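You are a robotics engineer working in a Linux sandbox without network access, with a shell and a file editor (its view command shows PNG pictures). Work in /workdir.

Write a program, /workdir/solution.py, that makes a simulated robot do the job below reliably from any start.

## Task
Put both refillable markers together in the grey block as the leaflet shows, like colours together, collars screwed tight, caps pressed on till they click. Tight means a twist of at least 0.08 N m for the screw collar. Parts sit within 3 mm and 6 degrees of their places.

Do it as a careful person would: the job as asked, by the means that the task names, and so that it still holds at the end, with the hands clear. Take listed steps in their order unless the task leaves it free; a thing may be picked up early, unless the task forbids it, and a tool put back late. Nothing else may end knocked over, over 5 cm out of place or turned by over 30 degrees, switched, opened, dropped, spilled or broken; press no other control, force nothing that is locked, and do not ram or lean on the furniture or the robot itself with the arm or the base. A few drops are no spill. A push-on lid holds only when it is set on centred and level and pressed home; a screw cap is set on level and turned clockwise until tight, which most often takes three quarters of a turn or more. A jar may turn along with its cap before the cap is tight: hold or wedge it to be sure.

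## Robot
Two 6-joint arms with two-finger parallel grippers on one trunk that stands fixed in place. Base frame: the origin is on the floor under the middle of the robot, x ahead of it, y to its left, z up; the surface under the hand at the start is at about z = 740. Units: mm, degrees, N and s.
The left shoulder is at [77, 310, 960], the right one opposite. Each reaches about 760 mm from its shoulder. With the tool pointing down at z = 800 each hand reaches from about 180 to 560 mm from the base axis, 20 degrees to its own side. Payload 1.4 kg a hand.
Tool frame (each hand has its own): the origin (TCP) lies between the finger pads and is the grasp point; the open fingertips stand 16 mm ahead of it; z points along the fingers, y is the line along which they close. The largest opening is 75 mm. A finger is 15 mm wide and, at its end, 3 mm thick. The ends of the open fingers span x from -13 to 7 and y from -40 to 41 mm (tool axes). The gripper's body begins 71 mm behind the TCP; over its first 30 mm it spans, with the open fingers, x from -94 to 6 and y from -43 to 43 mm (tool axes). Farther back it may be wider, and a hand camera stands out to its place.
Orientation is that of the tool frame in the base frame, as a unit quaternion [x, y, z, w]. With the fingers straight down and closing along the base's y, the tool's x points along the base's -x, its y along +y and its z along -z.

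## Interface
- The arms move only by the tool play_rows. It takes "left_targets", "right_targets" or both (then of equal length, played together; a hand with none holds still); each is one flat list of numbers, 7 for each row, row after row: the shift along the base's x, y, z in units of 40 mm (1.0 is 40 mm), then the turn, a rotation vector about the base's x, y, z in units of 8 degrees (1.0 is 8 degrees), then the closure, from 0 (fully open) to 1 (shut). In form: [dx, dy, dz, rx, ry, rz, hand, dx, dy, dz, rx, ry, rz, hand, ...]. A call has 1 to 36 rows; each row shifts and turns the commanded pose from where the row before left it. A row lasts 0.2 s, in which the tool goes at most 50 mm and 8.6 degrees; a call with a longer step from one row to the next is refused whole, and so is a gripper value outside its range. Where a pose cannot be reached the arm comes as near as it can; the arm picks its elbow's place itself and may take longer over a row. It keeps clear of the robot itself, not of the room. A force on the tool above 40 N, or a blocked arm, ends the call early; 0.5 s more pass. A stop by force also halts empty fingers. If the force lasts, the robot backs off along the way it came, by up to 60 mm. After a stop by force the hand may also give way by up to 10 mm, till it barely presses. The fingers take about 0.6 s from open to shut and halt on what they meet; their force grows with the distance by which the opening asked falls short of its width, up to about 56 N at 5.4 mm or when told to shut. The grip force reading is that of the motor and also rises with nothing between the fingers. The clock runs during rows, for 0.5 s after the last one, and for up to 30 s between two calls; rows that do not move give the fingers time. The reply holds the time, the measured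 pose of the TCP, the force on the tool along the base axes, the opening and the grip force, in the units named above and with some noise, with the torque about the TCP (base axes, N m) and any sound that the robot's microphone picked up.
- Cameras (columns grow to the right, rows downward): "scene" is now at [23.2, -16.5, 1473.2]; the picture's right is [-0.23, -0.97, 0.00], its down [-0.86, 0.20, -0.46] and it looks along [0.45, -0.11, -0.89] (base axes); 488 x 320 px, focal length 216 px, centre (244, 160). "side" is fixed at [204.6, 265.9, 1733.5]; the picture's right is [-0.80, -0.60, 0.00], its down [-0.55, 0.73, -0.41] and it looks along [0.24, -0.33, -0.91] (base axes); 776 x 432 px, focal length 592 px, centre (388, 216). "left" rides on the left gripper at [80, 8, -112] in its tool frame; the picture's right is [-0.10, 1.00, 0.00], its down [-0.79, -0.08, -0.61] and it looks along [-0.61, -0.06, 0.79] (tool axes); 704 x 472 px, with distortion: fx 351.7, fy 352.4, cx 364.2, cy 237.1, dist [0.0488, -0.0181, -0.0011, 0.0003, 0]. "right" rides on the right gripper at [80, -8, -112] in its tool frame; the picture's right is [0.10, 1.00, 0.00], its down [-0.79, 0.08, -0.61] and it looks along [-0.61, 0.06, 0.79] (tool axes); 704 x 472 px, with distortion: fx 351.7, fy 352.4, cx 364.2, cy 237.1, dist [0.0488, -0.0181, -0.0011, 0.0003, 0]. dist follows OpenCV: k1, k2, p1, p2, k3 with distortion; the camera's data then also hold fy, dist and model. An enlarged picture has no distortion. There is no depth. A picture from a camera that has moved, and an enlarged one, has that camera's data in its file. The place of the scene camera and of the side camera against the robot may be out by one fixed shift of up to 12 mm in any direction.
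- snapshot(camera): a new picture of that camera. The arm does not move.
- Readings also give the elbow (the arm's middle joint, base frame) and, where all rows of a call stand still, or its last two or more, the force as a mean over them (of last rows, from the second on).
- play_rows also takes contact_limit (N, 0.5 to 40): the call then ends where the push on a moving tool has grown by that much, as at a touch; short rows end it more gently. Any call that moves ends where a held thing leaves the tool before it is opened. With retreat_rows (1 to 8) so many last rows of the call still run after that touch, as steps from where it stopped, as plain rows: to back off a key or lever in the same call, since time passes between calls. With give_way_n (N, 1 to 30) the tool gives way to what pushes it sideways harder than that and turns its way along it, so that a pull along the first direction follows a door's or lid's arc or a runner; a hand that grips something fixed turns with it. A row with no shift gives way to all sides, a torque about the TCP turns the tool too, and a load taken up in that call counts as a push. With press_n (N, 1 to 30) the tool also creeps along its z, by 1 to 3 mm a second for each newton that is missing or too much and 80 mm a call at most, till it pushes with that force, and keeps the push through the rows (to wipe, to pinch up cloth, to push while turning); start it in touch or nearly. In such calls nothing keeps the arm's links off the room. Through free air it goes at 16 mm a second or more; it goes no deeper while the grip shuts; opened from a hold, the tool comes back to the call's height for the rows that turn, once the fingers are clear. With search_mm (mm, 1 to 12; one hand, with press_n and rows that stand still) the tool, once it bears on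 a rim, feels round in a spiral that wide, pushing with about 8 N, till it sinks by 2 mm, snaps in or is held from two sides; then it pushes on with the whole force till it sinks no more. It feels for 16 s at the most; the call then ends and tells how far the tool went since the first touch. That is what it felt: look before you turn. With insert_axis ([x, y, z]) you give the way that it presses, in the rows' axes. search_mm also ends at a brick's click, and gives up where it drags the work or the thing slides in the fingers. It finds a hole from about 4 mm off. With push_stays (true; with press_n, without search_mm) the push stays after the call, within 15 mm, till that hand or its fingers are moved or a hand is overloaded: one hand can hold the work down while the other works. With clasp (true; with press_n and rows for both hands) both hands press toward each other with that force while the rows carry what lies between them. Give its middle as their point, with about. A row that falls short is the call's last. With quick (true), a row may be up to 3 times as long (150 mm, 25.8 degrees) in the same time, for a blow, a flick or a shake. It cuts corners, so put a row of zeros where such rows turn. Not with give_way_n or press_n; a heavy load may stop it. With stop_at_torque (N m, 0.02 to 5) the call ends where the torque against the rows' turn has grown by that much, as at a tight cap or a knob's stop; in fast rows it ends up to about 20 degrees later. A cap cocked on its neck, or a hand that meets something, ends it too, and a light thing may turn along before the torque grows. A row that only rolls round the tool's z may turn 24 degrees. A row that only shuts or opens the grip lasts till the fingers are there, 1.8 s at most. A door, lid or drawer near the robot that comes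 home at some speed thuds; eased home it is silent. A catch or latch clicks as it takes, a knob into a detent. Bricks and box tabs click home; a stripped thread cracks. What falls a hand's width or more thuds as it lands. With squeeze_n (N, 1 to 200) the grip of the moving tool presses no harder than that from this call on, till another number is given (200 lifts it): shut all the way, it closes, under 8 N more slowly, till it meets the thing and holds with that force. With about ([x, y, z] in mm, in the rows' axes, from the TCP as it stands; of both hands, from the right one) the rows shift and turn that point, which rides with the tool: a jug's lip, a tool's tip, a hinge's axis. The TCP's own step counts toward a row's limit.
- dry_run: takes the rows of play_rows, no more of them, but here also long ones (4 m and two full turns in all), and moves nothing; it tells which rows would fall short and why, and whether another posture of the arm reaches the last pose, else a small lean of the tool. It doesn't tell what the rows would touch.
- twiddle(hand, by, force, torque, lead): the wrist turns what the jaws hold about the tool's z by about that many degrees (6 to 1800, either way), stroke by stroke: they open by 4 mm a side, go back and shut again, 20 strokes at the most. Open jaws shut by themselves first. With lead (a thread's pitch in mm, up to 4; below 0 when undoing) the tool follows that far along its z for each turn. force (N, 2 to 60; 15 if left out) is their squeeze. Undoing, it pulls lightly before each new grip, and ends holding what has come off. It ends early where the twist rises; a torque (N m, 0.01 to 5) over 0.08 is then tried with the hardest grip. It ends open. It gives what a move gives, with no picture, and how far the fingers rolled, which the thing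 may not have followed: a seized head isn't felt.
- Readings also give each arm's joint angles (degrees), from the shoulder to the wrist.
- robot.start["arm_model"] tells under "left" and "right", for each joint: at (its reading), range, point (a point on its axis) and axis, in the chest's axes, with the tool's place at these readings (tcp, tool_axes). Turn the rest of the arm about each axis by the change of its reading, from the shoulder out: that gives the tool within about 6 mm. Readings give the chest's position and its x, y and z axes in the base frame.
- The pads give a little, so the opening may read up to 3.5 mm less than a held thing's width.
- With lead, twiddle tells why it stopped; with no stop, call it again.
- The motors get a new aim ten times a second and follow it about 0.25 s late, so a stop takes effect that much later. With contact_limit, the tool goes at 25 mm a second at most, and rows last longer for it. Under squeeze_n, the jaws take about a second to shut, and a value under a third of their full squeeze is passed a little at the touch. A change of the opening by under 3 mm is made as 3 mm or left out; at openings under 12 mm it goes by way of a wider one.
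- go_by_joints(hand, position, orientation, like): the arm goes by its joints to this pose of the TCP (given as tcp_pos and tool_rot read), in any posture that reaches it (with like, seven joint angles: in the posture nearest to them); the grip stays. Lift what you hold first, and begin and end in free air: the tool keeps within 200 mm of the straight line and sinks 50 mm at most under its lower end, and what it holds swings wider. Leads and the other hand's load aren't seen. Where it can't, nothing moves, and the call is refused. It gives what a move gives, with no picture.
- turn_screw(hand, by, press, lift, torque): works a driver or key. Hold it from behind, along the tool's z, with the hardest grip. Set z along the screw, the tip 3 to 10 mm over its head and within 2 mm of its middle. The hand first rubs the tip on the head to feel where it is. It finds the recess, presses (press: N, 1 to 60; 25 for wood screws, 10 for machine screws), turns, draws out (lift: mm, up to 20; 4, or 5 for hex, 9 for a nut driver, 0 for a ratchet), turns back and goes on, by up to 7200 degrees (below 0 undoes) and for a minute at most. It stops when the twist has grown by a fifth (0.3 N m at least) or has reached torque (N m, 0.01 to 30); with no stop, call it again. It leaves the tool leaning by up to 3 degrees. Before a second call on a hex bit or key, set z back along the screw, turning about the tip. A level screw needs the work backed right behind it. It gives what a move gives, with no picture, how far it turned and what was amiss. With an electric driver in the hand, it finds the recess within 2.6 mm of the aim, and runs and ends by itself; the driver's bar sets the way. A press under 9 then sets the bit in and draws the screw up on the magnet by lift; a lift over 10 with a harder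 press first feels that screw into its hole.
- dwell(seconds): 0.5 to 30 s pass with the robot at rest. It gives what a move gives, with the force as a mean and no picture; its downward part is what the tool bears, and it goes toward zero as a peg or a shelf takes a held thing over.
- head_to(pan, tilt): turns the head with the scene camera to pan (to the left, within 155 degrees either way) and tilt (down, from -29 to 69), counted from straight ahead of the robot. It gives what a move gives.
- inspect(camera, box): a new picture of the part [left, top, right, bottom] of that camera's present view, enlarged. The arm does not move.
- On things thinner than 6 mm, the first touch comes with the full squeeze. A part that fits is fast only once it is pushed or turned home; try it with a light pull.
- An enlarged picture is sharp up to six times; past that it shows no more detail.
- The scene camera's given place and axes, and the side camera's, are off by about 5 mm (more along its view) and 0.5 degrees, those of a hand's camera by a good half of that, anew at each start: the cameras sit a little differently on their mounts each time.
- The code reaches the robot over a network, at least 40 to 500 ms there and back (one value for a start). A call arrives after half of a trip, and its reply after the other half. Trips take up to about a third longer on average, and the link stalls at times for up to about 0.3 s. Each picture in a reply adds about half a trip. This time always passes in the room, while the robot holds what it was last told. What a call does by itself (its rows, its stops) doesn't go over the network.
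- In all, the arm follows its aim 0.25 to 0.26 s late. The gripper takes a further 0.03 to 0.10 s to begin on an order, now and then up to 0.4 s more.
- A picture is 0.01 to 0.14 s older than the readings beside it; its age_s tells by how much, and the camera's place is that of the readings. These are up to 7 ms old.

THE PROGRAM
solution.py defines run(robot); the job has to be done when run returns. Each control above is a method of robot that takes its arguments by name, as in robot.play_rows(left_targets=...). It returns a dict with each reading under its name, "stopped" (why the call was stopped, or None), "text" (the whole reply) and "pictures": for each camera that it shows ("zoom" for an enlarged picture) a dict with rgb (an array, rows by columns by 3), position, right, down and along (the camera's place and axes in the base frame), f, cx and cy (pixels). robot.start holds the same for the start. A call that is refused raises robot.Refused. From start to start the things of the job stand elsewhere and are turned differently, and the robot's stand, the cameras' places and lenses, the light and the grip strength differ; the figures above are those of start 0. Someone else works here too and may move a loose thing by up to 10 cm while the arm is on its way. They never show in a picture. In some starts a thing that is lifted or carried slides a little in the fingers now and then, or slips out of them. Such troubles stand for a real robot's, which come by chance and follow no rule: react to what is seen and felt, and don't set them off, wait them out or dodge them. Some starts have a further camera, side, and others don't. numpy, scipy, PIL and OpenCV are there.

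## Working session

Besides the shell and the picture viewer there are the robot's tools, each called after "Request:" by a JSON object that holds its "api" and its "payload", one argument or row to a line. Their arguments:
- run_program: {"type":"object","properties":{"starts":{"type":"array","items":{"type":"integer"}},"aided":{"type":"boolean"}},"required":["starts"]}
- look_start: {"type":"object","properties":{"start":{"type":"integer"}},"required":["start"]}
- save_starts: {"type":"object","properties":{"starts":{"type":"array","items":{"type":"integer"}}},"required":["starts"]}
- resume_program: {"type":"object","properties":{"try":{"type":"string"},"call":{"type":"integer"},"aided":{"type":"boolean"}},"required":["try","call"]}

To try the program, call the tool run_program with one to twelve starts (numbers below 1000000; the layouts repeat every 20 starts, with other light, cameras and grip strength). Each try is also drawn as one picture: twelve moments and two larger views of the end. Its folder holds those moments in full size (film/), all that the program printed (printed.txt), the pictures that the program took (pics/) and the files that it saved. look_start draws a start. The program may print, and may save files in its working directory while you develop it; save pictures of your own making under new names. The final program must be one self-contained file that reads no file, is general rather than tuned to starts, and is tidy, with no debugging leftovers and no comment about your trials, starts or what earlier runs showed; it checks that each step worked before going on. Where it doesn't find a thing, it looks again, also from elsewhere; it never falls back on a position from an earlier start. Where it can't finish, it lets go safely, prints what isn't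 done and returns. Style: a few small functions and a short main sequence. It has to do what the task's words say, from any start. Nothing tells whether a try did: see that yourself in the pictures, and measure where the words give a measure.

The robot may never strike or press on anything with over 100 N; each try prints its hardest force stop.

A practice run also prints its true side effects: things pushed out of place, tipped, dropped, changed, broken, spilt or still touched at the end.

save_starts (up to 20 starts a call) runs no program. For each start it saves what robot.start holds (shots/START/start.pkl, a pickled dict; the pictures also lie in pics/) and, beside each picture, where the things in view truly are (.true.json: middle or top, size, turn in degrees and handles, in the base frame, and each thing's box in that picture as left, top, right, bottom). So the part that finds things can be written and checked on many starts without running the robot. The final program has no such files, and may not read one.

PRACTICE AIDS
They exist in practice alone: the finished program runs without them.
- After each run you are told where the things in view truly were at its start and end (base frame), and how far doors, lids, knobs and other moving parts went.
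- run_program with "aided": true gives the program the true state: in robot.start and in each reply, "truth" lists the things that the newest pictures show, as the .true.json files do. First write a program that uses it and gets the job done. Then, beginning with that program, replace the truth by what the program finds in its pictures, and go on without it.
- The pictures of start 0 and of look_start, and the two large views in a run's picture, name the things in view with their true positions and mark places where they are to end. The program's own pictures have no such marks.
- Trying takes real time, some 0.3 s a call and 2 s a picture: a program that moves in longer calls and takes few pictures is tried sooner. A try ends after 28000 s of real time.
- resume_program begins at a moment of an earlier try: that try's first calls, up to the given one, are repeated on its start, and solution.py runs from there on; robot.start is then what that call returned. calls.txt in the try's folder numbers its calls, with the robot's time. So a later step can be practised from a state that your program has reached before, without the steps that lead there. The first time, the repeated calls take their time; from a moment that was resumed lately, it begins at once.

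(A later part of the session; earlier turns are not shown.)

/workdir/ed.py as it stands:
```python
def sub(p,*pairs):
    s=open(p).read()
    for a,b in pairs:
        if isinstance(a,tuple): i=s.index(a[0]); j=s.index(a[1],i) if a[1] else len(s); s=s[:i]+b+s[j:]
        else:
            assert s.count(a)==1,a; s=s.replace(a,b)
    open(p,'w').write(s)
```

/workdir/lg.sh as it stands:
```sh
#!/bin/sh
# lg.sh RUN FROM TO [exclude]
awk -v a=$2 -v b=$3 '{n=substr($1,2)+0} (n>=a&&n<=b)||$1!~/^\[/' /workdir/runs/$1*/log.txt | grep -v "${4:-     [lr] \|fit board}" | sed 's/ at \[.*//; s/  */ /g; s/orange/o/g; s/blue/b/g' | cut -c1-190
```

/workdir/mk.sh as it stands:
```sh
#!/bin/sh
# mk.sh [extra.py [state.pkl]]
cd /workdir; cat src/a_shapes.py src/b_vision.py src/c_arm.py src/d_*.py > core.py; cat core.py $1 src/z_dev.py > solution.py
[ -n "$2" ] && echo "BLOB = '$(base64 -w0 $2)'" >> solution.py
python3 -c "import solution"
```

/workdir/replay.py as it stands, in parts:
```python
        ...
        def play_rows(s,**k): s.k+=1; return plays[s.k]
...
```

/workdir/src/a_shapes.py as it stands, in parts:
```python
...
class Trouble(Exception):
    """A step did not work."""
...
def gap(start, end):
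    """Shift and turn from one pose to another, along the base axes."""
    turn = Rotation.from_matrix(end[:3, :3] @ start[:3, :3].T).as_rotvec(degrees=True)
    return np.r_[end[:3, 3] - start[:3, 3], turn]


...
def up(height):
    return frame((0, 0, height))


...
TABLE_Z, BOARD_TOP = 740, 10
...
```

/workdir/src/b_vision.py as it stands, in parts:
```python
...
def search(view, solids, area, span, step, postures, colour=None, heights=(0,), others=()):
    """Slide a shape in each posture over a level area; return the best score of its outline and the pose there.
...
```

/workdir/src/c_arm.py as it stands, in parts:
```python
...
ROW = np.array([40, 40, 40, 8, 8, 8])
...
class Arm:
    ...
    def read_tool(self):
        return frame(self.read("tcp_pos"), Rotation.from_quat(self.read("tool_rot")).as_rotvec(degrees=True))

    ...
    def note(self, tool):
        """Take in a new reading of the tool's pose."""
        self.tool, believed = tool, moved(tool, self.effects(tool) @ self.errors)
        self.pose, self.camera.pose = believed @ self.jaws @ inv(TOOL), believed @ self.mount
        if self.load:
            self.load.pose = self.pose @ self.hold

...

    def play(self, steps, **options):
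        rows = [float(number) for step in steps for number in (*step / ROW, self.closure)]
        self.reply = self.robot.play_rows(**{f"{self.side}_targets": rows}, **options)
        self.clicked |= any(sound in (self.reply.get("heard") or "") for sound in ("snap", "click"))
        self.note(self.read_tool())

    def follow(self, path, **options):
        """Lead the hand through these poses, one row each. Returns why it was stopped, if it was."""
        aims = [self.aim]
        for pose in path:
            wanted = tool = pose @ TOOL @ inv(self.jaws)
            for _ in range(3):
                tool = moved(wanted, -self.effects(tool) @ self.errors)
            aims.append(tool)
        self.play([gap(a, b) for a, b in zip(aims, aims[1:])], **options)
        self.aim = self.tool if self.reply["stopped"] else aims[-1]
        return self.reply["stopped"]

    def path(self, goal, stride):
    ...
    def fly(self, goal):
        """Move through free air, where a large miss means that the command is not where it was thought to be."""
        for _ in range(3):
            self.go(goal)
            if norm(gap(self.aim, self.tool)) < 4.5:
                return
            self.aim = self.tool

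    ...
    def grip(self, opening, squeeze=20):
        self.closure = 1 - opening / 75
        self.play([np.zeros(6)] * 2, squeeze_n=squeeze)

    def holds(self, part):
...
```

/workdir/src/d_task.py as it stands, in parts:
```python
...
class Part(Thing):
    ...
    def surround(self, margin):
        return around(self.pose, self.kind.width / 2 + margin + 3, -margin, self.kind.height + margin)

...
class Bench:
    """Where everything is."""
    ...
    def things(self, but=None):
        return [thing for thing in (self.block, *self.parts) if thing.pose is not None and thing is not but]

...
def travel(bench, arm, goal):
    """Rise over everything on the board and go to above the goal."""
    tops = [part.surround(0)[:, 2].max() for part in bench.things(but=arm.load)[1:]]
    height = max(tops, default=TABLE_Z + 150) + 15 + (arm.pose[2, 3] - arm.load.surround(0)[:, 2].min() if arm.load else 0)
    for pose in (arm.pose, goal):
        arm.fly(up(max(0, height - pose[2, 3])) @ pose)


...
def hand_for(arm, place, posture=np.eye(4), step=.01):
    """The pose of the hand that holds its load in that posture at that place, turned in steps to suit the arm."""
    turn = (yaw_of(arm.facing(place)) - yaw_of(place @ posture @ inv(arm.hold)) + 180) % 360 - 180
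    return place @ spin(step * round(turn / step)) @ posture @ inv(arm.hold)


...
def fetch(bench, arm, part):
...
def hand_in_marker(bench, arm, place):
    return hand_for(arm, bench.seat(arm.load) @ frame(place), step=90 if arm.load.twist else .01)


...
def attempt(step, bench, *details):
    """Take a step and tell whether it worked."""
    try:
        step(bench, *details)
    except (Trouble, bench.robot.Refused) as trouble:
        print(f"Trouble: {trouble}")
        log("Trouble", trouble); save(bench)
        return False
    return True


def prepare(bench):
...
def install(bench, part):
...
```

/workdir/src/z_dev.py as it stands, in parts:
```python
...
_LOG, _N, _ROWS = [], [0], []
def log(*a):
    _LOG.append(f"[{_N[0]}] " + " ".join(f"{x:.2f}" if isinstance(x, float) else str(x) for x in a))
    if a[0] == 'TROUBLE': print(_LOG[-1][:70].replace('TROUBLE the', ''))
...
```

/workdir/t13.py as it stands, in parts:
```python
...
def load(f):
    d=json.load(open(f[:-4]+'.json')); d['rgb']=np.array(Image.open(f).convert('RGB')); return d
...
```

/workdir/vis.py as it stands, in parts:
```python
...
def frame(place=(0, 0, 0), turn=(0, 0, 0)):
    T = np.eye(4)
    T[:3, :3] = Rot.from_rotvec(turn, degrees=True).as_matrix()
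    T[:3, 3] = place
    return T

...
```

```bash
cd /workdir && ./lg.sh 028_start101 325 400 "fit\|far\|learn"; ./lg.sh 028_start126 450 500 "fit\|far\|learn"
```

```text
[325] survey o cap 0.81 [613.68 207.04 762.29] 0.00
[325] survey o collar 0.81 [542.92 132.27 762.29] 0.00
[325] survey o nib 0.45 [477.08 179. 762.29] 0.00
[326] l 1 [ 1. -0.8 -1.3 -0.2 -0. -0. ] t 432.10 F [-0.3, 0.4, 1.0] M [0.0, 0.01, 0.0] op 43.20 0.00 
[327] l 12 [ 214. -200.3 -54.9 -0.2 -0.3 -28.8] t 435.40 F [-6.0, 1.3, -1.4] M [0.0, -0.03, 0.06] op 43.20 0.00 
[328] sight 1.00 [ 0.15 0.16 0.29 0.01 -0. 0.04]
[329] l 10 [ -0.5 -0.7 -65.6 -0. 0. -0. ] t 438.60 F [-2.7, 1.3, -0.7] M [0.0, -0.04, 0.01] op 43.20 0.00 
[330] pick o collar [ 0.38 -0.16 -45.87]
[331] l 11 [ 0.1 -0.4 -45.9 -0. -0. -0. ] t 442.00 F [-1.3, -0.8, 0.7] M [0.04, 0.03, 0.05] op 43.20 0.10 
[332] pick o collar [-1.05 -1.18 -0.07]
[333] l 2 [0. 0. 0. 0. 0. 0.] {'squeeze_n': 25} t 444.30 F [1.0, -0.1, 2.2] M [0.04, 0.11, 0.0] op 27.20 21.10 
[333] grip o collar 27.2 21.1
[334] l 4 [ 1.3 -0. 15.3 -0.1 -0.3 0. ] t 445.80 F [0.0, -0.1, -1.6] M [-0.01, 0.0, -0.01] op 27.20 21.40 
[335] hold [-1.73 -0.01 -0.34 0.01 0.14 28.85]
[336] l 5 [ 0. 0.1 106.4 0.2 0.2 -0. ] t 448.00 F [3.5, -0.8, -0.4] M [0.0, -0.02, -0.05] op 26.80 21.10 
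[337] l 4 [ 3. -91.3 1.1 -0.2 -0.1 -8.8] t 449.60 F [-0.1, 0.6, -0.7] M [-0.03, -0.05, -0.02] op 26.80 20.90 
[338] sight 1.00 [-0.04 -0.11 0.43 0.01 0.07 -0.07]
[339] hold [-1.74 -0.01 -0.3 0.03 0.19 28.85]
[339] joint o collar [ -2.18 -1.37 113.19 -0.17 -0.33 -8.75]
[340] l 8 [ -0.1 -0.6 -11.1 -0. -0. -0. ] t 453.20 F [-2.2, 0.8, -0.3] M [0.01, -0.02, 0.03] op 26.80 21.30 
[341] sight 1.00 [ 0.28 0.55 -0.27 0.04 0.11 0.07]
[342] hold [-1.79 -0.01 -0.29 0.01 0.17 28.85]
[342] joint o collar [ -1.28 0.82 100.82 0.02 0.03 -8.86]
[343] l 8 [ 0.3 -0.6 -2.8 0. -0. -0. ] t 456.90 F [-2.2, 1.7, -0.3] M [0.0, 0.0, -0.03] op 26.80 21.10 
[344] hold [-1.78 -0.02 -0.33 0.02 0.22 28.85]
[344] joint o collar [-0.73 0.49 98.33 -0. 0.05 -8.98]
[344] line o collar [ 0.47 -0.17 0.17 -0. -0.05 0.09]
[345] l 4 [ 0.3 -0.2 -7. 0. -0. 0. ] t 459.40 F [-0.1, -0.4, 1.3] M [-0.01, 0.05, -0.04] op 26.80 20.70 
[346] hold [-1.8 -0.02 -0.29 -0.01 0.14 28.85]
[346] joint o collar [ 0.14 0.22 93.27 -0.07 -0.04 -9.01]
[347] l 6 [ -0. -1. -10.8 0.1 0. -0. ] t 462.30 F [-0.1, 0.5, 4.7] M [0.03, 0.15, -0.03] op 27.20 21.20 
[348] hold [-1.86 -0.03 -0.32 0.12 0.66 28.85]
[348] joint o collar [ 2.19 -1.18 86.12 0.07 -0.02 -9.01]
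[348] rub o collar
[349] l 11 [-1.3 0.6 -2.1 -0.2 -0.2 -0. ] t 466.20 F [-4.4, 2.9, 4.8] M [-0.02, 0.09, 0.03] op 26.80 21.20 
[350] hold [-2.19 -0.02 -0.24 0.38 1.75 28.85]
[350] joint o collar [ 2.49 -1.44 85.88 0.41 0.35 -8.99]
[350] rub o collar
[350] TROUBLE the o collar caught 81.50
[351] l 9 [-2.1 1.5 15.3 -0.6 -0.6 0.1] t 469.80 F [-1.1, 1.7, 0.2] M [0.0, -0.01, -0.05] op 26.80 21.20 
[352] hold [-2.4 -0.02 -0.25 0.49 2.14 28.85]
[352] joint o collar [-3.02 2.25 94.68 0.65 0.85 -9.07]
[352] line o collar [ 2.2 -1.5 3.82 -0.71 -0.8 0.14]
[353] l 8 [ 1.3 -0.3 1.9 -0.5 -0.5 0.1] t 473.10 F [1.9, -0.4, -0.1] M [0.04, 0.03, 0.01] op 26.80 20.70 
[354] hold [-2.49 -0.02 -0.21 0.51 2.24 28.85]
[354] joint o collar [-2.98 1.87 95.05 0.32 0.63 -8.73]
[354] line o collar [ 2.16 -1.13 3.45 -0.37 -0.6 -0.26]
[355] l 8 [ 1.1 -0.8 1.8 -0.2 -0.3 -0.2] t 476.40 F [-2.4, 0.4, -0.5] M [-0.01, 0.01, -0.01] op 26.80 20.70 
[356] hold [-2.53 -0.02 -0.22 0.54 2.33 28.85]
[356] joint o collar [-2.26 0.24 96.43 -0.06 0.32 -8.72]
[356] line o collar [ 1.45 0.5 2.07 0.03 -0.32 -0.11]
[357] l 8 [ 1. 0.9 0.8 -0. -0.2 0.1] t 479.70 F [0.0, 0.3, -0.3] M [0.02, 0.02, -0.02] op 26.80 20.70 
[358] hold [-2.52 -0.03 -0.24 0.57 2.47 28.85]
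[358] joint o collar [-1.07 1.9 96.61 0.22 0.14 -8.73]
[358] line o collar [ 0.25 -1.15 1.89 -0.23 -0.12 -0.12]
[359] l 8 [ 0.3 -0.6 1. -0.1 -0.1 -0.1] t 482.90 F [-1.0, 1.1, 0.3] M [0.03, -0.04, -0.06] op 26.80 20.70 
[360] hold [-2.53 -0.04 -0.24 0.6 2.56 28.85]
[360] joint o collar [-1.03 1.53 98.02 0.26 0.2 -8.84]
[360] line o collar [ 0.21 -0.78 0.48 -0.28 -0.17 -0.12]
[361] l 4 [-0.2 -0.9 -6.6 -0.2 -0.1 -0.1] t 485.50 F [-0.6, -0.4, 0.7] M [0.04, 0.03, 0.01] op 26.80 20.70 
[362] hold [-2.54 -0.04 -0.23 0.59 2.53 28.85]
[362] joint o collar [-0.48 -0.12 93.97 -0.13 -0. -8.88]
[363] l 7 [ 1.1 0. -11.4 0. -0. 0.1] t 488.70 F [0.7, -0.9, 9.4] M [0.11, 0.17, 0.01] op 26.80 20.80 
[364] hold [-3.81 -0.04 -0.03 1.7 7.39 28.81]
[364] joint o collar [ 2.74 -2.57 88.89 1.7 2.97 -8.95]
[364] rub o collar
[365] l 13 [-2.3 1.6 -2.1 -2.5 -3.5 -0. ] t 493.30 F [-6.1, 3.7, 4.7] M [-0.05, 0.02, -0.02] op 26.80 21.10 
[366] hold [-5.88 -0.05 0.45 3.12 13.62 28.71]
[366] joint o collar [ 2.65 -2.49 88.33 2.35 3.94 -9.01]
[366] rub o collar
[366] TROUBLE the o collar caught 81.50
[367] l 9 [-2.1 2.8 14.2 -3.3 -4.6 0.1] t 497.10 F [1.9, -1.0, 0.8] M [0.02, 0.01, 0.01] op 26.80 20.40 
[368] hold [-6.01 -0.05 0.5 3.17 13.78 28.71]
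[368] joint o collar [-3.81 3.82 93.83 0.91 1.02 -8.93]
[368] line o collar [ 3.77 -3.69 4.67 -0.99 -0.94 -0.04]
[369] l 8 [ 1.3 -1.9 1.6 -0.5 -0.5 -0.1] t 500.40 F [-1.3, 1.5, 0.4] M [0.03, 0.04, -0.05] op 26.80 21.20 
[370] hold [-6.04 -0.06 0.5 3.16 13.82 28.71]
[370] joint o collar [-2.83 3.02 94.99 0.49 0.53 -9.12]
[370] line o collar [ 2.8 -2.89 3.51 -0.53 -0.49 -0.01]
[371] l 8 [ 1.3 -2.3 1.8 -0.3 -0.2 -0.1] t 503.70 F [0.2, 0.6, 0.0] M [-0.06, -0.02, -0.01] op 26.80 20.80 
[372] hold [-6.08 -0.07 0.52 3.19 13.85 28.71]
[372] joint o collar [-1.12 1.3 95.91 0.23 0.46 -8.94]
[372] line o collar [ 1.09 -1.16 2.59 -0.27 -0.44 -0.13]
[373] l 8 [ 0.9 -0.1 1.3 -0.1 -0.2 0. ] t 507.00 F [-1.1, 0.2, 0.3] M [0.03, 0.0, -0.01] op 26.80 20.80 
[374] hold [-6.04 -0.06 0.49 3.18 13.84 28.71]
[374] joint o collar [ 0.78 -0.9 96.37 0.28 0.14 -8.97]
[374] line o collar [-0.8 1.04 2.13 -0.29 -0.12 -0.02]
[375] l 8 [-0.9 1.3 1.3 -0.1 -0. 0.1] t 510.20 F [-2.2, 1.1, 0.7] M [0.05, 0.04, 0.04] op 26.80 20.70 
[376] hold [-6.04 -0.05 0.5 3.19 13.84 28.71]
[376] joint o collar [-0.05 0.26 98.07 0.31 0.19 -8.99]
[376] line o collar [ 0.02 -0.12 0.43 -0.32 -0.17 -0.03]
[377] l 4 [-0.3 -0.4 -6.7 -0.1 -0.1 -0. ] t 512.80 F [-0.9, 1.1, 1.1] M [0.01, 0.01, -0.02] op 26.80 20.40 
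[378] hold [-6.09 -0.06 0.52 3.21 13.87 28.71]
[378] joint o collar [-0.28 -0.77 91.1 0.01 0.17 -8.97]
[379] l 5 [ 0.3 0.9 -9.6 -0. -0.1 0.1] t 515.50 F [-1.2, 0.5, 1.5] M [0.04, 0.02, 0.04] op 26.80 20.50 
[380] hold [-6.13 -0.07 0.53 3.24 13.94 28.71]
[380] joint o collar [ 0.06 -0.02 81.49 0.07 0.23 -8.88]
[381] l 2 [-0. 0. -3.3 -0.1 -0.1 -0. ] t 517.10 F [3.7, -1.8, 2.1] M [0.17, 0.16, 0.04] op 26.80 20.90 
[382] hold [-6.19 -0.06 0.54 3.24 14.04 28.7 ]
[382] joint o collar [-0.04 0.08 78.89 0.03 0.13 -8.86]
[383] l 2 [0. 0. 0. 0. 0. 0.] {'squeeze_n': 20} t 519.10 F [-1.4, 0.1, 0.7] M [0.01, 0.02, 0.01] op 44.00 0.10 
[384] joint o collar [ 0.01 -0. 78.9 0.03 -0.05 0. ]
[385] l 6 [ 0.8 -0.2 -2.2 12.5 9.1 -27.9] t 521.70 F [-6.9, 2.8, -1.4] M [-0.01, -0.03, 0.0] op 44.00 0.00 
[386] sight 0.80 [-4.52 -2.93 -0.34 -0.08 -0.51 -0.12]
[387] joint o collar [ 0.03 0. 78.93 0.01 -0.06 0. ]
[388] l 13 [-8.3 -7.4 1.6 -3.8 0.4 75.9] t 527.10 F [-2.9, 2.7, 0.3] M [0.0, -0.02, -0.03] op 44.00 0.00 
[389] sight 0.99 [ 0.37 -0.72 0.12 0.19 -0.35 0.19]
[390] joint o collar [ 0.02 -0. 78.89 0. -0.04 0. ]
[391] l 1 [ 1.8 1.9 0.1 -0.1 0.3 0.1] t 529.50 F [-2.5, 0.7, -1.3] M [-0.05, -0.03, 0.0] op 44.00 0.10 
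[392] l 2 [0. 0. 0. 0. 0. 0.] {'squeeze_n': 15} t 532.00 F [-1.9, 2.0, -0.7] M [-0.02, 0.06, 0.0] op 26.80 15.90 
[393] l 14 [ 9.3 7.5 -3.5 3.5 -0.4 -76. ] {'stop_at_torque': 0.2} t 535.80 F [4.3, -2.0, 3.0] M [0.1, 0.05, 0.1] op 26.80 16.10 
[393] stroke None -65.55 [0.1 0.05 0.1 ] [ 4.3 -2. 3. ] [ -1.49 0.92 -1.83 0.12 0.39 -37.56]
[394] l 2 [0. 0. 0. 0. 0. 0.] {'squeeze_n': 20} t 537.10 F [-1.4, 0.3, 0.6] M [0.03, 0.11, 0.02] op 40.80 0.00 
[395] joint o collar [ 0.03 -0.01 78.29 0.01 -0.19 0. ]
[396] l 13 [-11. -7.4 2.5 -3.3 0.4 76. ] t 541.50 F [-4.2, 3.0, -0.5] M [-0.01, -0.02, -0.02] op 40.80 0.10 
[397] l 2 [0. 0. 0. 0. 0. 0.] {'squeeze_n': 15} t 543.70 F [-0.6, 0.5, 0.8] M [-0.05, 0.01, 0.03] op 27.20 16.30 
[398] l 14 [ 9.3 7.5 -3.5 3.5 -0.4 -76. ] {'stop_at_torque': 0.2} t 547.40 F [3.0, -0.1, 1.4] M [-0.03, 0.1, 0.05] op 27.20 16.00 
[398] stroke None -65.64 [-0.03 0.1 0.05] [ 3. -0.1 1.4] [ -0.66 -0.99 -0.98 -0.3 0.13 -37.58]
[399] l 2 [0. 0. 0. 0. 0. 0.] {'squeeze_n': 20} t 548.70 F [-3.5, 1.3, -0.5] M [0.01, 0.02, 0.04] op 41.20 0.00 
[400] joint o collar [ 0.04 -0.02 77.66 0.03 -0.28 0. ]
[450] hold [ -1.05 0.06 0.47 0.15 -0.12 -30.32]
[450] joint b collar [ -0.35 -0.5 127.65 0.21 -0.55 8.5 ]
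[451] r 9 [ 0.9 -0.3 -26.1 0. -0. -0.1] t 635.20 F [-3.9, -1.0, -0.6] M [0.06, -0.03, -0.02] op 26.90 25.20 
[452] sight 1.00 [ 0.39 -0.56 -0.27 0. 0.02 -0.08]
[453] hold [ -1.11 0.07 0.45 0.16 -0.12 -30.32]
[453] joint b collar [ 0.75 -1.01 102.46 0.07 -0.25 8.45]
[454] r 8 [ 0.5 0.9 -3.8 -0.1 0.1 0.2] t 638.80 F [-1.6, -1.6, -1.0] M [0.01, -0.01, 0.03] op 26.90 25.50 
[455] hold [ -1.16 0.06 0.47 0.16 -0.07 -30.32]
[455] joint b collar [ 0.63 -1.3 97.01 -0.13 -0. 8.74]
[455] line b collar [0.13 1.16 1.49 0.13 0.01 0.13]
[456] r 8 [ 0.3 0.8 0.6 0.1 -0. 0.1] t 642.20 F [4.2, 1.2, 0.4] M [-0.03, 0.01, 0.03] op 26.90 25.10 
[457] hold [ -1.16 0.04 0.45 0.14 -0.04 -30.32]
[457] joint b collar [-0.03 -0.43 96.53 -0.17 0.11 8.92]
[457] line b collar [ 0.78 0.28 1.97 0.18 -0.1 -0.11]
[458] r 8 [ 0.7 -0. 1. 0.1 -0.1 -0. ] t 645.50 F [-5.2, -3.2, -0.2] M [0.03, -0.06, -0.02] op 26.90 25.80 
[459] hold [ -1.2 0.05 0.46 0.15 -0.04 -30.32]
[459] joint b collar [ 2.73 0.67 99.66 -0.05 -0.12 8.98]
[459] line b collar [-1.99 -0.8 -1.16 0.04 0.12 -0.14]
[460] r 8 [-1. -0.2 -0.6 0. 0. -0. ] t 648.80 F [-1.3, -1.1, -1.1] M [0.05, 0.0, 0.01] op 26.90 25.00 
[461] hold [ -1.2 0.04 0.48 0.14 -0.05 -30.32]
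[461] joint b collar [-0.22 -0.1 97.4 -0.13 0.1 8.92]
[461] line b collar [ 0.97 -0.05 1.1 0.14 -0.09 -0.14]
[462] r 8 [ 1.1 -0.3 0.8 0.1 -0.1 -0.1] t 652.20 F [-1.0, -0.2, -1.6] M [-0.04, 0.01, -0.03] op 26.90 25.20 
[463] hold [ -1.25 0.05 0.49 0.16 -0.02 -30.32]
[463] joint b collar [ 1.81 -0.46 98.09 0.25 -0.08 8.77]
[463] line b collar [-1.07 0.33 0.41 -0.25 0.06 0.11]
[464] r 8 [-0.7 0.5 0. -0.1 0. 0.1] t 655.50 F [-2.2, -1.1, -0.1] M [0.02, 0.0, 0.01] op 26.90 25.10 
[465] hold [ -1.24 0.06 0.48 0.17 -0.05 -30.32]
[465] joint b collar [ 1.76 1.22 100.65 0.45 -0.27 8.83]
[465] line b collar [-1.03 -1.35 -2.15 -0.46 0.23 0.03]
[466] r 8 [-0.3 -0.8 -1. -0.2 0.1 -0. ] t 658.80 F [0.1, -0.4, 0.0] M [-0.03, 0.01, 0.0] op 26.90 25.30 
[467] hold [ -1.26 0.04 0.49 0.16 -0. -30.32]
[467] joint b collar [ 0.37 -0.81 97.78 -0.09 0.01 9. ]
[467] line b collar [ 0.38 0.67 0.72 0.09 -0. -0.13]
[468] r 4 [ 0.5 0.4 -6.6 0. -0. -0. ] t 661.30 F [-2.0, -1.6, 0.5] M [0.03, 0.03, -0.03] op 26.90 25.30 
[469] hold [ -1.25 0.05 0.48 0.14 -0.02 -30.32]
[469] joint b collar [ 2.04 -0.16 93.15 -0.06 -0.12 8.96]
[470] r 6 [ -1.5 0.3 -10.8 0. 0.1 0. ] t 664.20 F [1.8, 2.0, 7.5] M [-0.07, 0.12, 0.03] op 26.90 25.30 
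[471] hold [ -1.2 0.04 0.5 0.08 0.03 -30.32]
[471] joint b collar [ 2.14 0.07 84.16 -0.04 -0.3 8.95]
[472] r 4 [-1.2 0.1 -4.8 0. 0.1 -0. ] t 666.50 F [1.2, 1.5, 9.8] M [-0.15, 0.2, 0.0] op 26.90 25.00 
[473] hold [ -1.42 0.05 0.52 -0.17 1.09 -30.32]
[473] joint b collar [ 2.93 0.78 83.35 -0.31 0.05 8.91]
[473] rub b collar
[474] r 12 [-1.6 -0.7 -2.5 0.5 -0.5 0. ] t 670.60 F [-5.2, -2.8, 8.1] M [-0.03, 0.08, 0.01] op 26.90 25.70 
[475] hold [ -1.6 0.08 0.55 -0.53 2.68 -30.32]
[475] joint b collar [ 3.57 1.42 82.88 -0.23 0.57 8.93]
[475] rub b collar
[475] TROUBLE the b collar caught 78.00
[476] r 9 [-1.6 -2. 18.2 0.7 -1. -0.1] t 674.10 F [-1.6, -1.8, -0.6] M [0.02, -0.05, 0.0] op 26.90 26.00 
[477] hold [ -1.92 0.09 0.56 -0.64 3.24 -30.32]
[477] joint b collar [-3.49 -3.58 92.39 -0.51 1.26 8.96]
[477] line b collar [ 3.71 2.97 6.11 0.6 -1.22 -0.01]
[478] r 9 [ 2.2 2. 2.9 0.5 -0.8 0. ] t 677.60 F [-3.6, -1.3, -0.7] M [0.06, -0.04, 0.02] op 26.90 25.20 
[479] hold [ -2.11 0.11 0.57 -0.67 3.41 -30.32]
[479] joint b collar [ 0.53 -0.73 95.92 -0.18 0.31 9.05]
[479] line b collar [-0.33 0.15 2.58 0.2 -0.29 -0.11]
[480] r 8 [-0.1 -0.2 1.9 0.1 -0.2 -0.1] t 680.70 F [-2.3, -1.7, -0.8] M [0.03, -0.03, 0.03] op 26.90 26.10 
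[481] hold [ -2.21 0.1 0.59 -0.65 3.47 -30.32]
[481] joint b collar [-0.66 -2.13 97.43 -0.12 0.09 8.69]
[481] line b collar [ 0.87 1.54 1.07 0.12 -0.08 0.34]
[482] r 8 [ 0.6 1.4 -0. 0.1 -0.1 0.2] t 683.80 F [-2.2, -0.7, 0.1] M [0.02, -0.04, 0.0] op 26.90 25.30 
[483] hold [ -2.28 0.11 0.62 -0.65 3.48 -30.32]
[483] joint b collar [-1.42 -1.47 96.61 -0.21 0.29 8.89]
[483] line b collar [ 1.63 0.88 1.89 0.23 -0.28 0.06]
[484] r 8 [ 1.4 0. 1.1 0.1 -0.1 -0. ] t 686.90 F [-1.7, -1.1, -0.3] M [-0.01, 0.0, -0.02] op 26.90 25.30 
[485] hold [ -2.31 0.09 0.62 -0.63 3.5 -30.32]
[485] joint b collar [-0.57 -0.87 97.8 -0.12 0.37 9.04]
[485] line b collar [ 0.77 0.29 0.7 0.15 -0.36 -0.11]
[486] r 4 [ 0.3 -0.1 -6.7 0.1 -0.2 -0.1] t 689.20 F [0.9, -1.2, 0.7] M [-0.02, 0.05, 0.0] op 26.90 26.00 
[487] hold [ -2.38 0.1 0.65 -0.61 3.49 -30.31]
[487] joint b collar [-0.3 -1.7 90.97 -0.19 0.15 8.77]
[488] r 5 [-0.2 1.6 -9.6 0.1 -0.1 0.2] t 691.90 F [-0.1, -0.3, 1.3] M [-0.03, 0.01, 0.02] op 26.90 25.00 
[489] hold [ -2.4 0.08 0.67 -0.63 3.56 -30.31]
[489] joint b collar [ 0.14 -0.89 83.43 -0.2 0.14 8.84]
[490] r 3 [-0.3 0.5 -4.3 0.1 -0.1 0.1] t 693.90 F [-0.5, -1.3, 7.4] M [-0.12, 0.18, -0.01] op 26.90 25.50 
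[491] hold [ -2.43 0.06 0.66 -0.68 3.74 -30.31]
[491] joint b collar [ 0.03 0.07 79. -0.1 -0.16 8.95]
[492] r 2 [0. 0. 0. 0. 0. 0.] {'squeeze_n': 20} t 695.80 F [0.0, -0.2, 1.2] M [0.0, 0.02, -0.01] op 43.80 0.00 
[493] joint b collar [ 0.01 -0. 79.11 -0.02 -0.04 0. ]
[494] r 9 [ -0.3 2.3 2.8 0.9 3.7 -48. ] t 699.20 F [-5.9, -3.6, -1.1] M [0.03, 0.04, 0.04] op 43.80 0.10 
[495] sight 0.97 [ 1.14 -2.14 1.54 0. -0.28 -0.2 ]
[496] joint b collar [ 0. -0.02 79.34 0. 0.01 -0. ]
[497] r 13 [-0.2 -6.5 -1.3 -2.3 0.1 76.2] t 703.80 F [-5.1, -1.2, -0.4] M [0.02, -0.02, -0.06] op 43.80 0.10 
[498] sight 1.00 [-2.23 1.24 0.97 0.02 0.17 0.16]
[499] joint b collar [ 0.01 -0.03 79.35 -0.05 -0.04 -0. ]
[500] r 1 [ 1.6 -1.3 -0.6 -0. -0.1 -0.1] t 705.90 F [-3.7, -0.5, 0.2] M [-0.01, 0.01, -0.01] op 43.80 0.00 
```

```bash
cd /workdir && grep -n "caught" runs/02[3-8]*/log.txt | cut -c1-160; python3 - <<'E'
import glob,re,numpy as np
np.set_printoptions(suppress=True,precision=1,linewidth=200)
for d in sorted(glob.glob('runs/02[4-8]*')):
    L=[l for l in open(d+'/log.txt')]
    for col in ('orange','blue'):
        out=[];on=False
        for l in L:
            if f'line {col} collar' in l: 
                on=True
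                if out and out[-1][2]>95: out.pop()
            m=re.search(f'joint {col} collar \[(.*)\]',l)
            if m:
                v=np.array(m.group(1).split(),float)[:3]
                if 95<v[2]<101:
                    if out and out[-1][2]>95: out[-1]=v
                    else: out.append(v)
                    last=v
                elif v[2]<95 and v[2]>78.5:
                    if not out: out.append(last)
                    out.append(v)
                    if v[2]<80.5: break
        if out: print(d[5:],col[0],' '.join(f'({v[0]:.1f},{v[1]:.1f},{v[2]:.0f})' for v in out))
E
```

```text
runs/023_start106/log.txt:179:[73] TROUBLE the orange barrel caught 15.08
runs/023_start106/log.txt:224:[87] TROUBLE the orange barrel caught 14.42
runs/023_start106/log.txt:1153:[466] TROUBLE the blue collar caught 95.71
runs/023_start106/log.txt:1220:[485] TROUBLE the blue collar caught 93.18
runs/023_start109/log.txt:283:[109] TROUBLE the blue barrel caught 13.78
runs/023_start109/log.txt:329:[124] TROUBLE the blue barrel caught 14.30
runs/024_start109/log.txt:148:[68] TROUBLE the orange barrel caught 14.35
runs/024_start109/log.txt:176:[77] TROUBLE the orange barrel caught 14.09
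runs/024_start109/log.txt:204:[86] TROUBLE the orange barrel caught 14.17
runs/024_start109/log.txt:232:[95] TROUBLE the orange barrel caught 13.97
runs/024_start109/log.txt:272:[107] TROUBLE the orange barrel caught 13.93
runs/024_start109/log.txt:301:[119] TROUBLE the orange barrel caught 14.16
runs/024_start113/log.txt:647:[304] TROUBLE the blue ring caught 95.67
runs/024_start113/log.txt:1122:[558] TROUBLE the orange nib was not caught properly
runs/024_start114/log.txt:1144:[567] TROUBLE the orange nib was not caught properly
runs/024_start116/log.txt:556:[263] TROUBLE the orange ring caught 95.78
runs/024_start116/log.txt:651:[301] TROUBLE the blue ring caught 95.84
runs/024_start117/log.txt:1139:[557] TROUBLE the orange nib was not caught properly
runs/024_start119/log.txt:525:[255] TROUBLE the orange ring caught 95.56
runs/024_start120/log.txt:1090:[551] TROUBLE the orange nib was not caught properly
runs/025_start109/log.txt:1895:[915] TROUBLE the orange nib was not caught properly
runs/025_start116/log.txt:584:[259] TROUBLE the orange ring was not caught properly
runs/025_start116/log.txt:620:[280] TROUBLE the orange ring was not caught properly
runs/025_start116/log.txt:799:[356] TROUBLE the blue ring caught 85.00
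runs/025_start116/log.txt:1469:[677] TROUBLE the blue nib was not caught properly
runs/025_start116/log.txt:1493:[692] TROUBLE the blue nib was not caught properly
runs/025_start116/log.txt:1514:[705] TROUBLE the blue nib was not caught properly
runs/025_start116/log.txt:1538:[720] TROUBLE the blue nib was not caught properly
runs/025_start121/log.txt:1303:[607] TROUBLE the orange nib was not caught properly
runs/025_start121/log.txt:1324:[620] TROUBLE the orange nib was not caught properly
runs/025_start122/log.txt:2304:[1174] TROUBLE the orange nib caught 96.00
runs/028_start101/log.txt:788:[350] TROUBLE the orange collar caught 81.50
runs/028_start101/log.txt:846:[366] TROUBLE the orange collar caught 81.50
runs/028_start116/log.txt:677:[307] Trouble the blue ring was not caught properly
runs/028_start126/log.txt:1061:[475] TROUBLE the blue collar caught 78.00
024_start107 o (-0.2,0.8,97) (0.5,0.4,93) (0.3,0.4,82) (0.1,-0.1,79)
024_start107 b (-0.0,-0.7,99) (0.5,-0.2,92) (0.0,-0.3,81) (-0.1,-0.1,79)
024_start109 o (-0.8,0.2,98) (-0.4,-0.5,93) (0.4,-1.0,83) (-0.0,0.1,79)
024_start109 b (0.3,0.2,99) (0.7,0.5,94) (-0.4,0.0,82) (-0.0,-0.1,79)
024_start113 o (-0.8,0.2,98) (0.2,-0.4,93) (-0.4,-0.1,81) (0.0,0.0,79)
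024_start113 b (-0.3,-0.0,98) (-0.1,0.2,93) (0.0,0.2,81) (0.0,-0.1,79)
024_start114 o (-1.2,0.2,99) (-1.3,0.5,91) (0.9,-0.6,81) (0.1,0.0,79)
024_start114 b (-1.7,-1.5,98) (-0.5,-0.8,93) (0.3,-0.4,83) (0.1,-0.1,79)
024_start115 o (0.3,-0.5,99) (-0.3,-0.3,91) (-0.1,-0.5,83) (0.2,-0.2,79)
024_start115 b (-0.5,-1.1,98) (0.2,-0.8,92) (1.0,-0.0,83) (-0.1,-0.1,79)
024_start116 o (-0.9,1.2,97) (-0.4,0.4,93) (-0.1,-0.8,82) (0.2,-0.1,79)
024_start116 b (0.4,-0.3,97) (-1.1,-1.4,89) (0.9,-0.2,83) (0.1,-0.0,79)
024_start117 o (-0.7,0.3,99) (-0.4,0.0,93) (0.4,0.1,81) (0.0,0.1,79)
024_start117 b (-0.4,-1.0,96) (1.2,-0.1,92) (-0.3,-0.9,82) (-0.4,-0.4,79)
024_start118 o (-0.4,0.8,99) (-1.4,1.2,91) (0.8,0.0,82) (0.1,0.0,79)
024_start118 b (-0.8,-0.5,98) (1.2,0.5,92) (0.9,0.4,82) (0.1,0.0,79)
024_start119 o (-1.6,1.4,98) (-0.1,0.6,93) (-0.4,0.1,82) (-0.1,0.3,79)
024_start119 b (-0.6,-0.1,98) (-0.6,-0.0,92) (0.8,0.4,82) (-0.4,-0.2,79)
024_start120 o (-1.0,0.2,98) (-0.6,-0.3,93) (0.3,-0.2,82) (0.0,0.1,79)
024_start120 b (-0.5,-1.0,96) (-1.6,-1.4,91) (1.1,-0.2,84) (0.7,0.4,80)
025_start109 o (-0.4,0.1,98) (-0.9,-0.7,92) (-0.0,-0.9,82) (0.1,-0.1,79)
025_start109 b (-0.5,-0.0,98) (-0.3,0.1,94) (-0.4,0.1,82) (0.1,-0.0,79)
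025_start116 o (-0.2,-0.7,98) (-0.2,-0.7,92) (-0.5,-0.4,82) (-0.1,0.1,79)
025_start116 b (-0.1,0.5,98) (-1.3,-0.1,91) (-0.2,-0.3,82) (-0.5,-0.5,80)
025_start121 o (-0.4,0.4,97) (0.3,-0.1,94) (-0.1,0.2,83) (0.1,-0.0,79)
025_start121 b (-0.7,-0.2,97) (0.1,0.2,93) (-0.0,-0.1,82) (0.4,0.3,79)
025_start122 o (0.2,-0.1,99) (0.2,-1.1,94) (-0.8,-0.6,82) (-0.3,0.3,79)
025_start122 b (-0.3,-0.2,98) (0.7,0.3,94) (-0.8,-0.8,80)
025_start123 o (0.1,0.2,99) (-0.2,0.2,93) (-0.5,-0.0,83) (-0.1,0.0,79)
025_start123 b (-0.2,0.2,98) (-0.5,0.1,92) (-0.9,-0.3,82) (-0.2,-0.3,79)
025_start124 o (-0.3,0.1,98) (-0.3,-0.9,93) (0.6,-0.7,83) (0.2,-0.1,79)
025_start124 b (-0.5,-0.4,99) (-2.6,-1.0,90) (-0.7,0.1,85) (-0.5,-0.7,80)
025_start125 o (0.0,0.8,98) (-0.1,0.8,92) (0.0,-0.2,82) (-0.2,0.3,79)
025_start125 b (0.4,-1.2,98) (0.8,-0.9,94) (0.6,-0.9,83) (0.0,-0.0,79)
025_start126 b (-0.2,0.2,98) (-0.6,-0.4,92) (0.0,-0.1,81) (0.2,0.2,79)
028_start101 o (-0.7,0.5,98) (0.1,0.2,93) (2.2,-1.2,86) (2.5,-1.4,86) (-3.0,2.2,95) (-0.5,-0.1,94) (2.7,-2.6,89) (2.6,-2.5,88) (-3.8,3.8,94) (-2.8,3.0,95) (-0.3,-0.8,91) (0.1,-0.0,81) (-0.0,0.1,79)
028_start101 b (0.3,-0.2,99) (0.5,-0.1,93) (0.1,-0.3,83) (0.0,0.0,79)
028_start116 o (-0.2,-0.2,98) (-0.6,0.0,92) (-1.1,0.4,82) (-0.2,0.2,79)
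028_start116 b (1.0,0.7,99) (0.1,0.2,92) (-0.5,-0.5,82) (-0.4,-0.2,79)
028_start122 o (0.1,-0.1,99) (0.4,-0.5,93) (-0.3,-0.6,83) (-0.2,0.2,79)
028_start122 b (-0.1,0.1,98) (-0.2,0.1,92) (-0.3,-0.0,82) (-0.1,-0.2,79)
028_start124 o (0.2,-0.2,99) (-0.0,-1.4,93) (-0.5,-0.7,82) (-0.1,0.1,79)
028_start124 b (0.8,-0.7,99) (0.1,-1.0,93) (-0.0,-1.2,83) (-0.1,-0.2,79)
028_start126 o (-0.1,-0.2,99) (-1.5,0.5,92) (-0.2,0.1,83) (0.1,0.1,79)
028_start126 b (0.4,-0.8,98) (2.0,-0.2,93) (2.1,0.1,84) (2.9,0.8,83) (3.6,1.4,83) (-3.5,-3.6,92) (-0.3,-1.7,91) (0.1,-0.9,83) (0.0,0.1,79)<stdin>:11: SyntaxWarning: invalid escape sequence '\['
```

```bash
cd /workdir && ./lg.sh 028_start116 300 330 "fit\|far\|learn"; grep -h " grip .* ring" runs/028*/log.txt; grep -h "left the tool\|leaves the tool" runs/028*/log.txt | cut -c1-260 | head
```

```text
[300] sight 0.92 [ 0.44 -0.99 -0.04 0.04 -0.03 -0.05]
[301] r 12 [ -1.6 0.8 -96.7 0. 0.1 -0. ] t 367.10 F [-3.0, -0.5, 1.5] M [-0.04, 0.03, 0.01] op 36.80 0.00 
[302] pick b ring [ -0.43 -0.8 -20.76]
[303] r 9 [ -0.4 -1. -21.4 0.1 -0.1 0.2] t 369.80 F [-1.3, -0.1, 0.7] M [-0.01, 0.01, 0.0] op 36.80 0.00 
[304] pick b ring [-1.04 0.21 0.92]
[305] r 8 [-0.5 -0.2 0.5 -0.1 -0.1 -0. ] t 372.20 F [-1.7, -1.0, 0.1] M [0.01, -0.02, -0.02] op 36.80 0.00 
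[306] pick b ring [-0.87 0.48 -0.4 ]
[307] r 2 [0. 0. 0. 0. 0. 0.] {'squeeze_n': 3} t 374.50 F [-0.5, -0.3, 0.4] M [0.01, 0.0, -0.01] op 18.00 0.00 stopped in row 2 (right hand): the held thing left the tool; the commanded pose
[307] grip b ring 18.0 0.0
[307] Trouble the b ring was not caught properly
[307] saved
[308] r 3 [0. 0. 0. 0. 0. 0.] t 375.70 F [1.5, 0.2, 0.9] M [0.01, 0.05, 0.0] op 18.80 3.60 
[309] r 2 [0. 0. 0. 0. 0. 0.] {'squeeze_n': 20} t 376.90 F [0.3, 0.6, -0.3] M [0.0, 0.0, 0.02] op 36.80 0.10 
[310] r 5 [ 0.9 0. 118. -0.2 -0.2 0.1] t 378.50 F [-0.2, -0.8, -1.5] M [0.0, -0.04, 0.03] op 36.80 0.00 
[311] r 10 [-203.7 -117.3 57.8 -0.3 0.5 -20.6] t 381.20 F [2.4, 0.3, 0.5] M [-0.07, 0.0, -0.02] op 36.80 0.10 
[312] survey b cap 0.80 [ 612.45 -215.23 760.78] 0.00
[312] survey b collar 0.80 [ 539.44 -138.26 760.78] 0.00
[312] survey b ring 0.96 [ 537.48 -210.25 760.78] 0.00
[312] survey b nib 0.67 [ 473.14 -184.34 760.78] 0.00
[313] r 1 [-0. -1.6 -1.5 -0.2 -0.4 -0.1] t 382.60 F [1.5, 0.2, 0.7] M [-0.01, 0.01, -0.01] op 36.80 0.10 
[314] r 10 [204.5 118.3 -56.3 0.6 0.2 20.4] t 385.20 F [-6.1, -0.2, -0.7] M [-0.02, -0.06, -0.06] op 36.80 0.10 
[315] sight 1.00 [-0.11 0.13 -0.01 0.03 0. -0.01]
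[316] r 12 [ -1.2 -0.1 -96.7 -0. 0. -0.1] t 388.60 F [1.5, -0.3, -1.4] M [0.01, -0.03, 0.05] op 36.80 0.20 
[317] pick b ring [ 0.42 1.36 -21.68]
[318] r 9 [ -0.4 1. -21.5 0.1 0.2 -0.1] t 391.20 F [-4.3, -0.3, 1.4] M [0.02, 0.01, 0.04] op 36.80 0.00 
[319] pick b ring [-0.13 0.22 0.58]
[320] r 2 [0. 0. 0. 0. 0. 0.] {'squeeze_n': 3} t 393.30 F [-1.0, -0.3, 0.9] M [0.0, -0.02, 0.02] op 19.20 1.90 
[320] grip b ring 19.2 1.9
[321] r 4 [ 0.5 -0.9 14.5 0. 0.1 -0.1] t 394.70 F [-0.3, -0.2, -0.9] M [0.03, -0.02, -0.01] op 19.20 2.60 
[322] hold [ -0.07 0.02 0.67 -0.02 -0.09 -20.95]
[323] r 5 [ 0.4 -0.6 105.2 0. -0.1 0.1] t 396.50 F [-0.6, 1.0, -2.3] M [0.02, -0.08, 0.0] op 19.20 1.70 
[324] r 7 [ 6.9 158.1 1.9 0.3 -0. 16.7] t 398.60 F [-6.0, -2.3, -0.8] M [0.01, -0.05, -0.01] op 19.20 2.30 
[325] sight 1.00 [-0.92 0.96 0.26 -0. 0. 0.13]
[326] hold [ -0.05 0.02 0.7 -0.07 -0.02 -20.95]
[326] joint b ring [ -1.3 0.83 108.86 0.09 -0.03 16.66]
[327] r 8 [ 0.5 -0.7 -9.2 0.1 -0.1 -0.1] t 401.80 F [-2.3, -1.2, 0.8] M [0.01, -0.03, 0.0] op 19.20 2.80 
[328] sight 0.98 [ 0.48 -0.99 -0.23 -0.01 -0.04 -0.11]
[329] hold [ -0.05 0.02 0.71 -0.11 0.16 -20.95]
[329] joint b ring [ 1.05 -0.57 102.36 -0.09 0.1 16.77]
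[330] r 8 [-1. 0.8 -3. 0.2 -0.1 0.1] t 405.10 F [-4.2, -2.2, -1.1] M [0.0, -0.04, 0.0] op 19.20 2.00 
[267] grip orange ring 19.6 2.3
[297] grip blue ring 19.2 2.8
[275] grip orange ring 17.2 6.8
[307] grip blue ring 18.0 0.0
[320] grip blue ring 19.2 1.9
[272] grip orange ring 19.4 3.0
[310] grip blue ring 19.4 2.6
[284] grip orange ring 19.6 2.3
[320] grip blue ring 19.2 3.1
[254] grip orange ring 19.5 2.2
[288] grip blue ring 19.5 2.7
[307]      r 2 [0. 0. 0. 0. 0. 0.] {'squeeze_n': 3} t 374.50 F [-0.5, -0.3, 0.4] M [0.01, 0.0, -0.01] op 18.00 0.00 stopped in row 2 (right hand): the held thing left the tool; the commanded pose is now the measured one ['stopped in row 2 (right hand): the hel
```

```bash
cd /workdir && python3 - <<'E'
from ed import sub
sub('src/c_arm.py',
('''        self.note(self.read_tool())

    def follow''','''        self.note(self.read_tool())
        if self.reply["stopped"]:
            self.aim = self.tool
        return self.reply["stopped"]

    def follow'''),
('''        self.play([gap(a, b) for a, b in zip(aims, aims[1:])], **options)
        self.aim = self.tool if self.reply["stopped"] else aims[-1]
        return self.reply["stopped"]
''','''        self.aim = aims[-1]
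        return self.play([gap(a, b) for a, b in zip(aims, aims[1:])], **options)
'''),
('''    def play(self, steps, **options):
''','''    def play(self, steps, **options):
        """Play one row for each step. Returns why the arm was stopped, if it was."""
'''),
('''one row each. Returns why it was stopped, if it was."""''','''one row each."""'''),
('''        self.play([np.zeros(6)] * 2, squeeze_n=squeeze)
''','''        if self.play([np.zeros(6)] * 2, squeeze_n=squeeze):
            self.play([np.zeros(6)] * 3)
'''))
E
cat > src/x5.py <<'E'


def drop(bench, arm, part, rnd):
    goal = hand_in_marker(bench, arm, (0, 0, part.kind.mouth + 15))
    tops = [p.surround(0)[:, 2].max() for p in bench.things(but=arm.load)[1:]]
    height = max(tops) + 15 + arm.pose[2, 3] - arm.load.surround(0)[:, 2].min()
    arm.fly(up(max(0, height - arm.pose[2, 3])) @ arm.pose)
    way = gap(arm.pose, up(max(0, height - goal[2, 3])) @ goal); n = 2 + int(norm(way[:3]) / 25); k = rnd.integers(1, n - 1)
    rows = [float(x) for i in range(min(n, k + 2)) for x in (*way / n / ROW, arm.closure if i < k else 1 - (part.kind.width + 6) / 75)]
    arm.reply = bench.robot.play_rows(**{f"{arm.side}_targets": rows}); arm.note(arm.read_tool()); arm.aim = arm.tool
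    log("DROP", part.name, arm.pose[:3, 3])
    raise Trouble("dropped")


def fetch_and_drop(bench, arm, part, rnd):
    fetch(bench, arm, part)
    drop(bench, arm, part, rnd)


def recover(bench, arm, part):
    if not arm.load:
        part.placed = False
        fetch(bench, arm, part)
    log("GOT", part.name, gap(np.eye(4), arm.hold @ up(part.kind.hold)))
    hand = hand_for(arm, frame((250 + 45 * len(bench.gone), 470 * arm.sign, TABLE_Z + 5)))
    travel(bench, arm, hand); arm.fly(hand); arm.load = None; arm.grip(60)
    bench.gone.append(part); bench.parts.remove(part)


def run(robot):
    bench = Bench(robot); bench.gone = []
    rnd = np.random.default_rng(int(robot.start["pictures"]["scene"]["rgb"].sum()) % 9999)
    prepare(bench)
    order = [bench.parts[i] for i in rnd.permutation(14)[:6]]
    for part in bench.parts[:2]:
        if part not in order: install(bench, part)
    for part in order:
        arm = bench.arms[part.colour]; n0 = _N[0]
        attempt(fetch_and_drop, bench, arm, part, rnd)
        any(attempt(free_hand, bench, arm, part, 1) for _ in range(3))
        for tries in range(1, 4):
            done = attempt(recover, bench, arm, part)
            any(attempt(free_hand, bench, arm, part, tries % 2) for _ in range(3))
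            if done: break
        else:
            bench.parts.remove(part)
        print("RESULT", part.name, done, tries, n0, _N[0]); log("RESULT", part.name, done, tries)
E
sed -i 's/^        print(f"Trouble: {trouble}")/        print(f"Trouble: {trouble}")/' src/d_task.py; ./mk.sh src/x5.py
```

```text
(no output)
```

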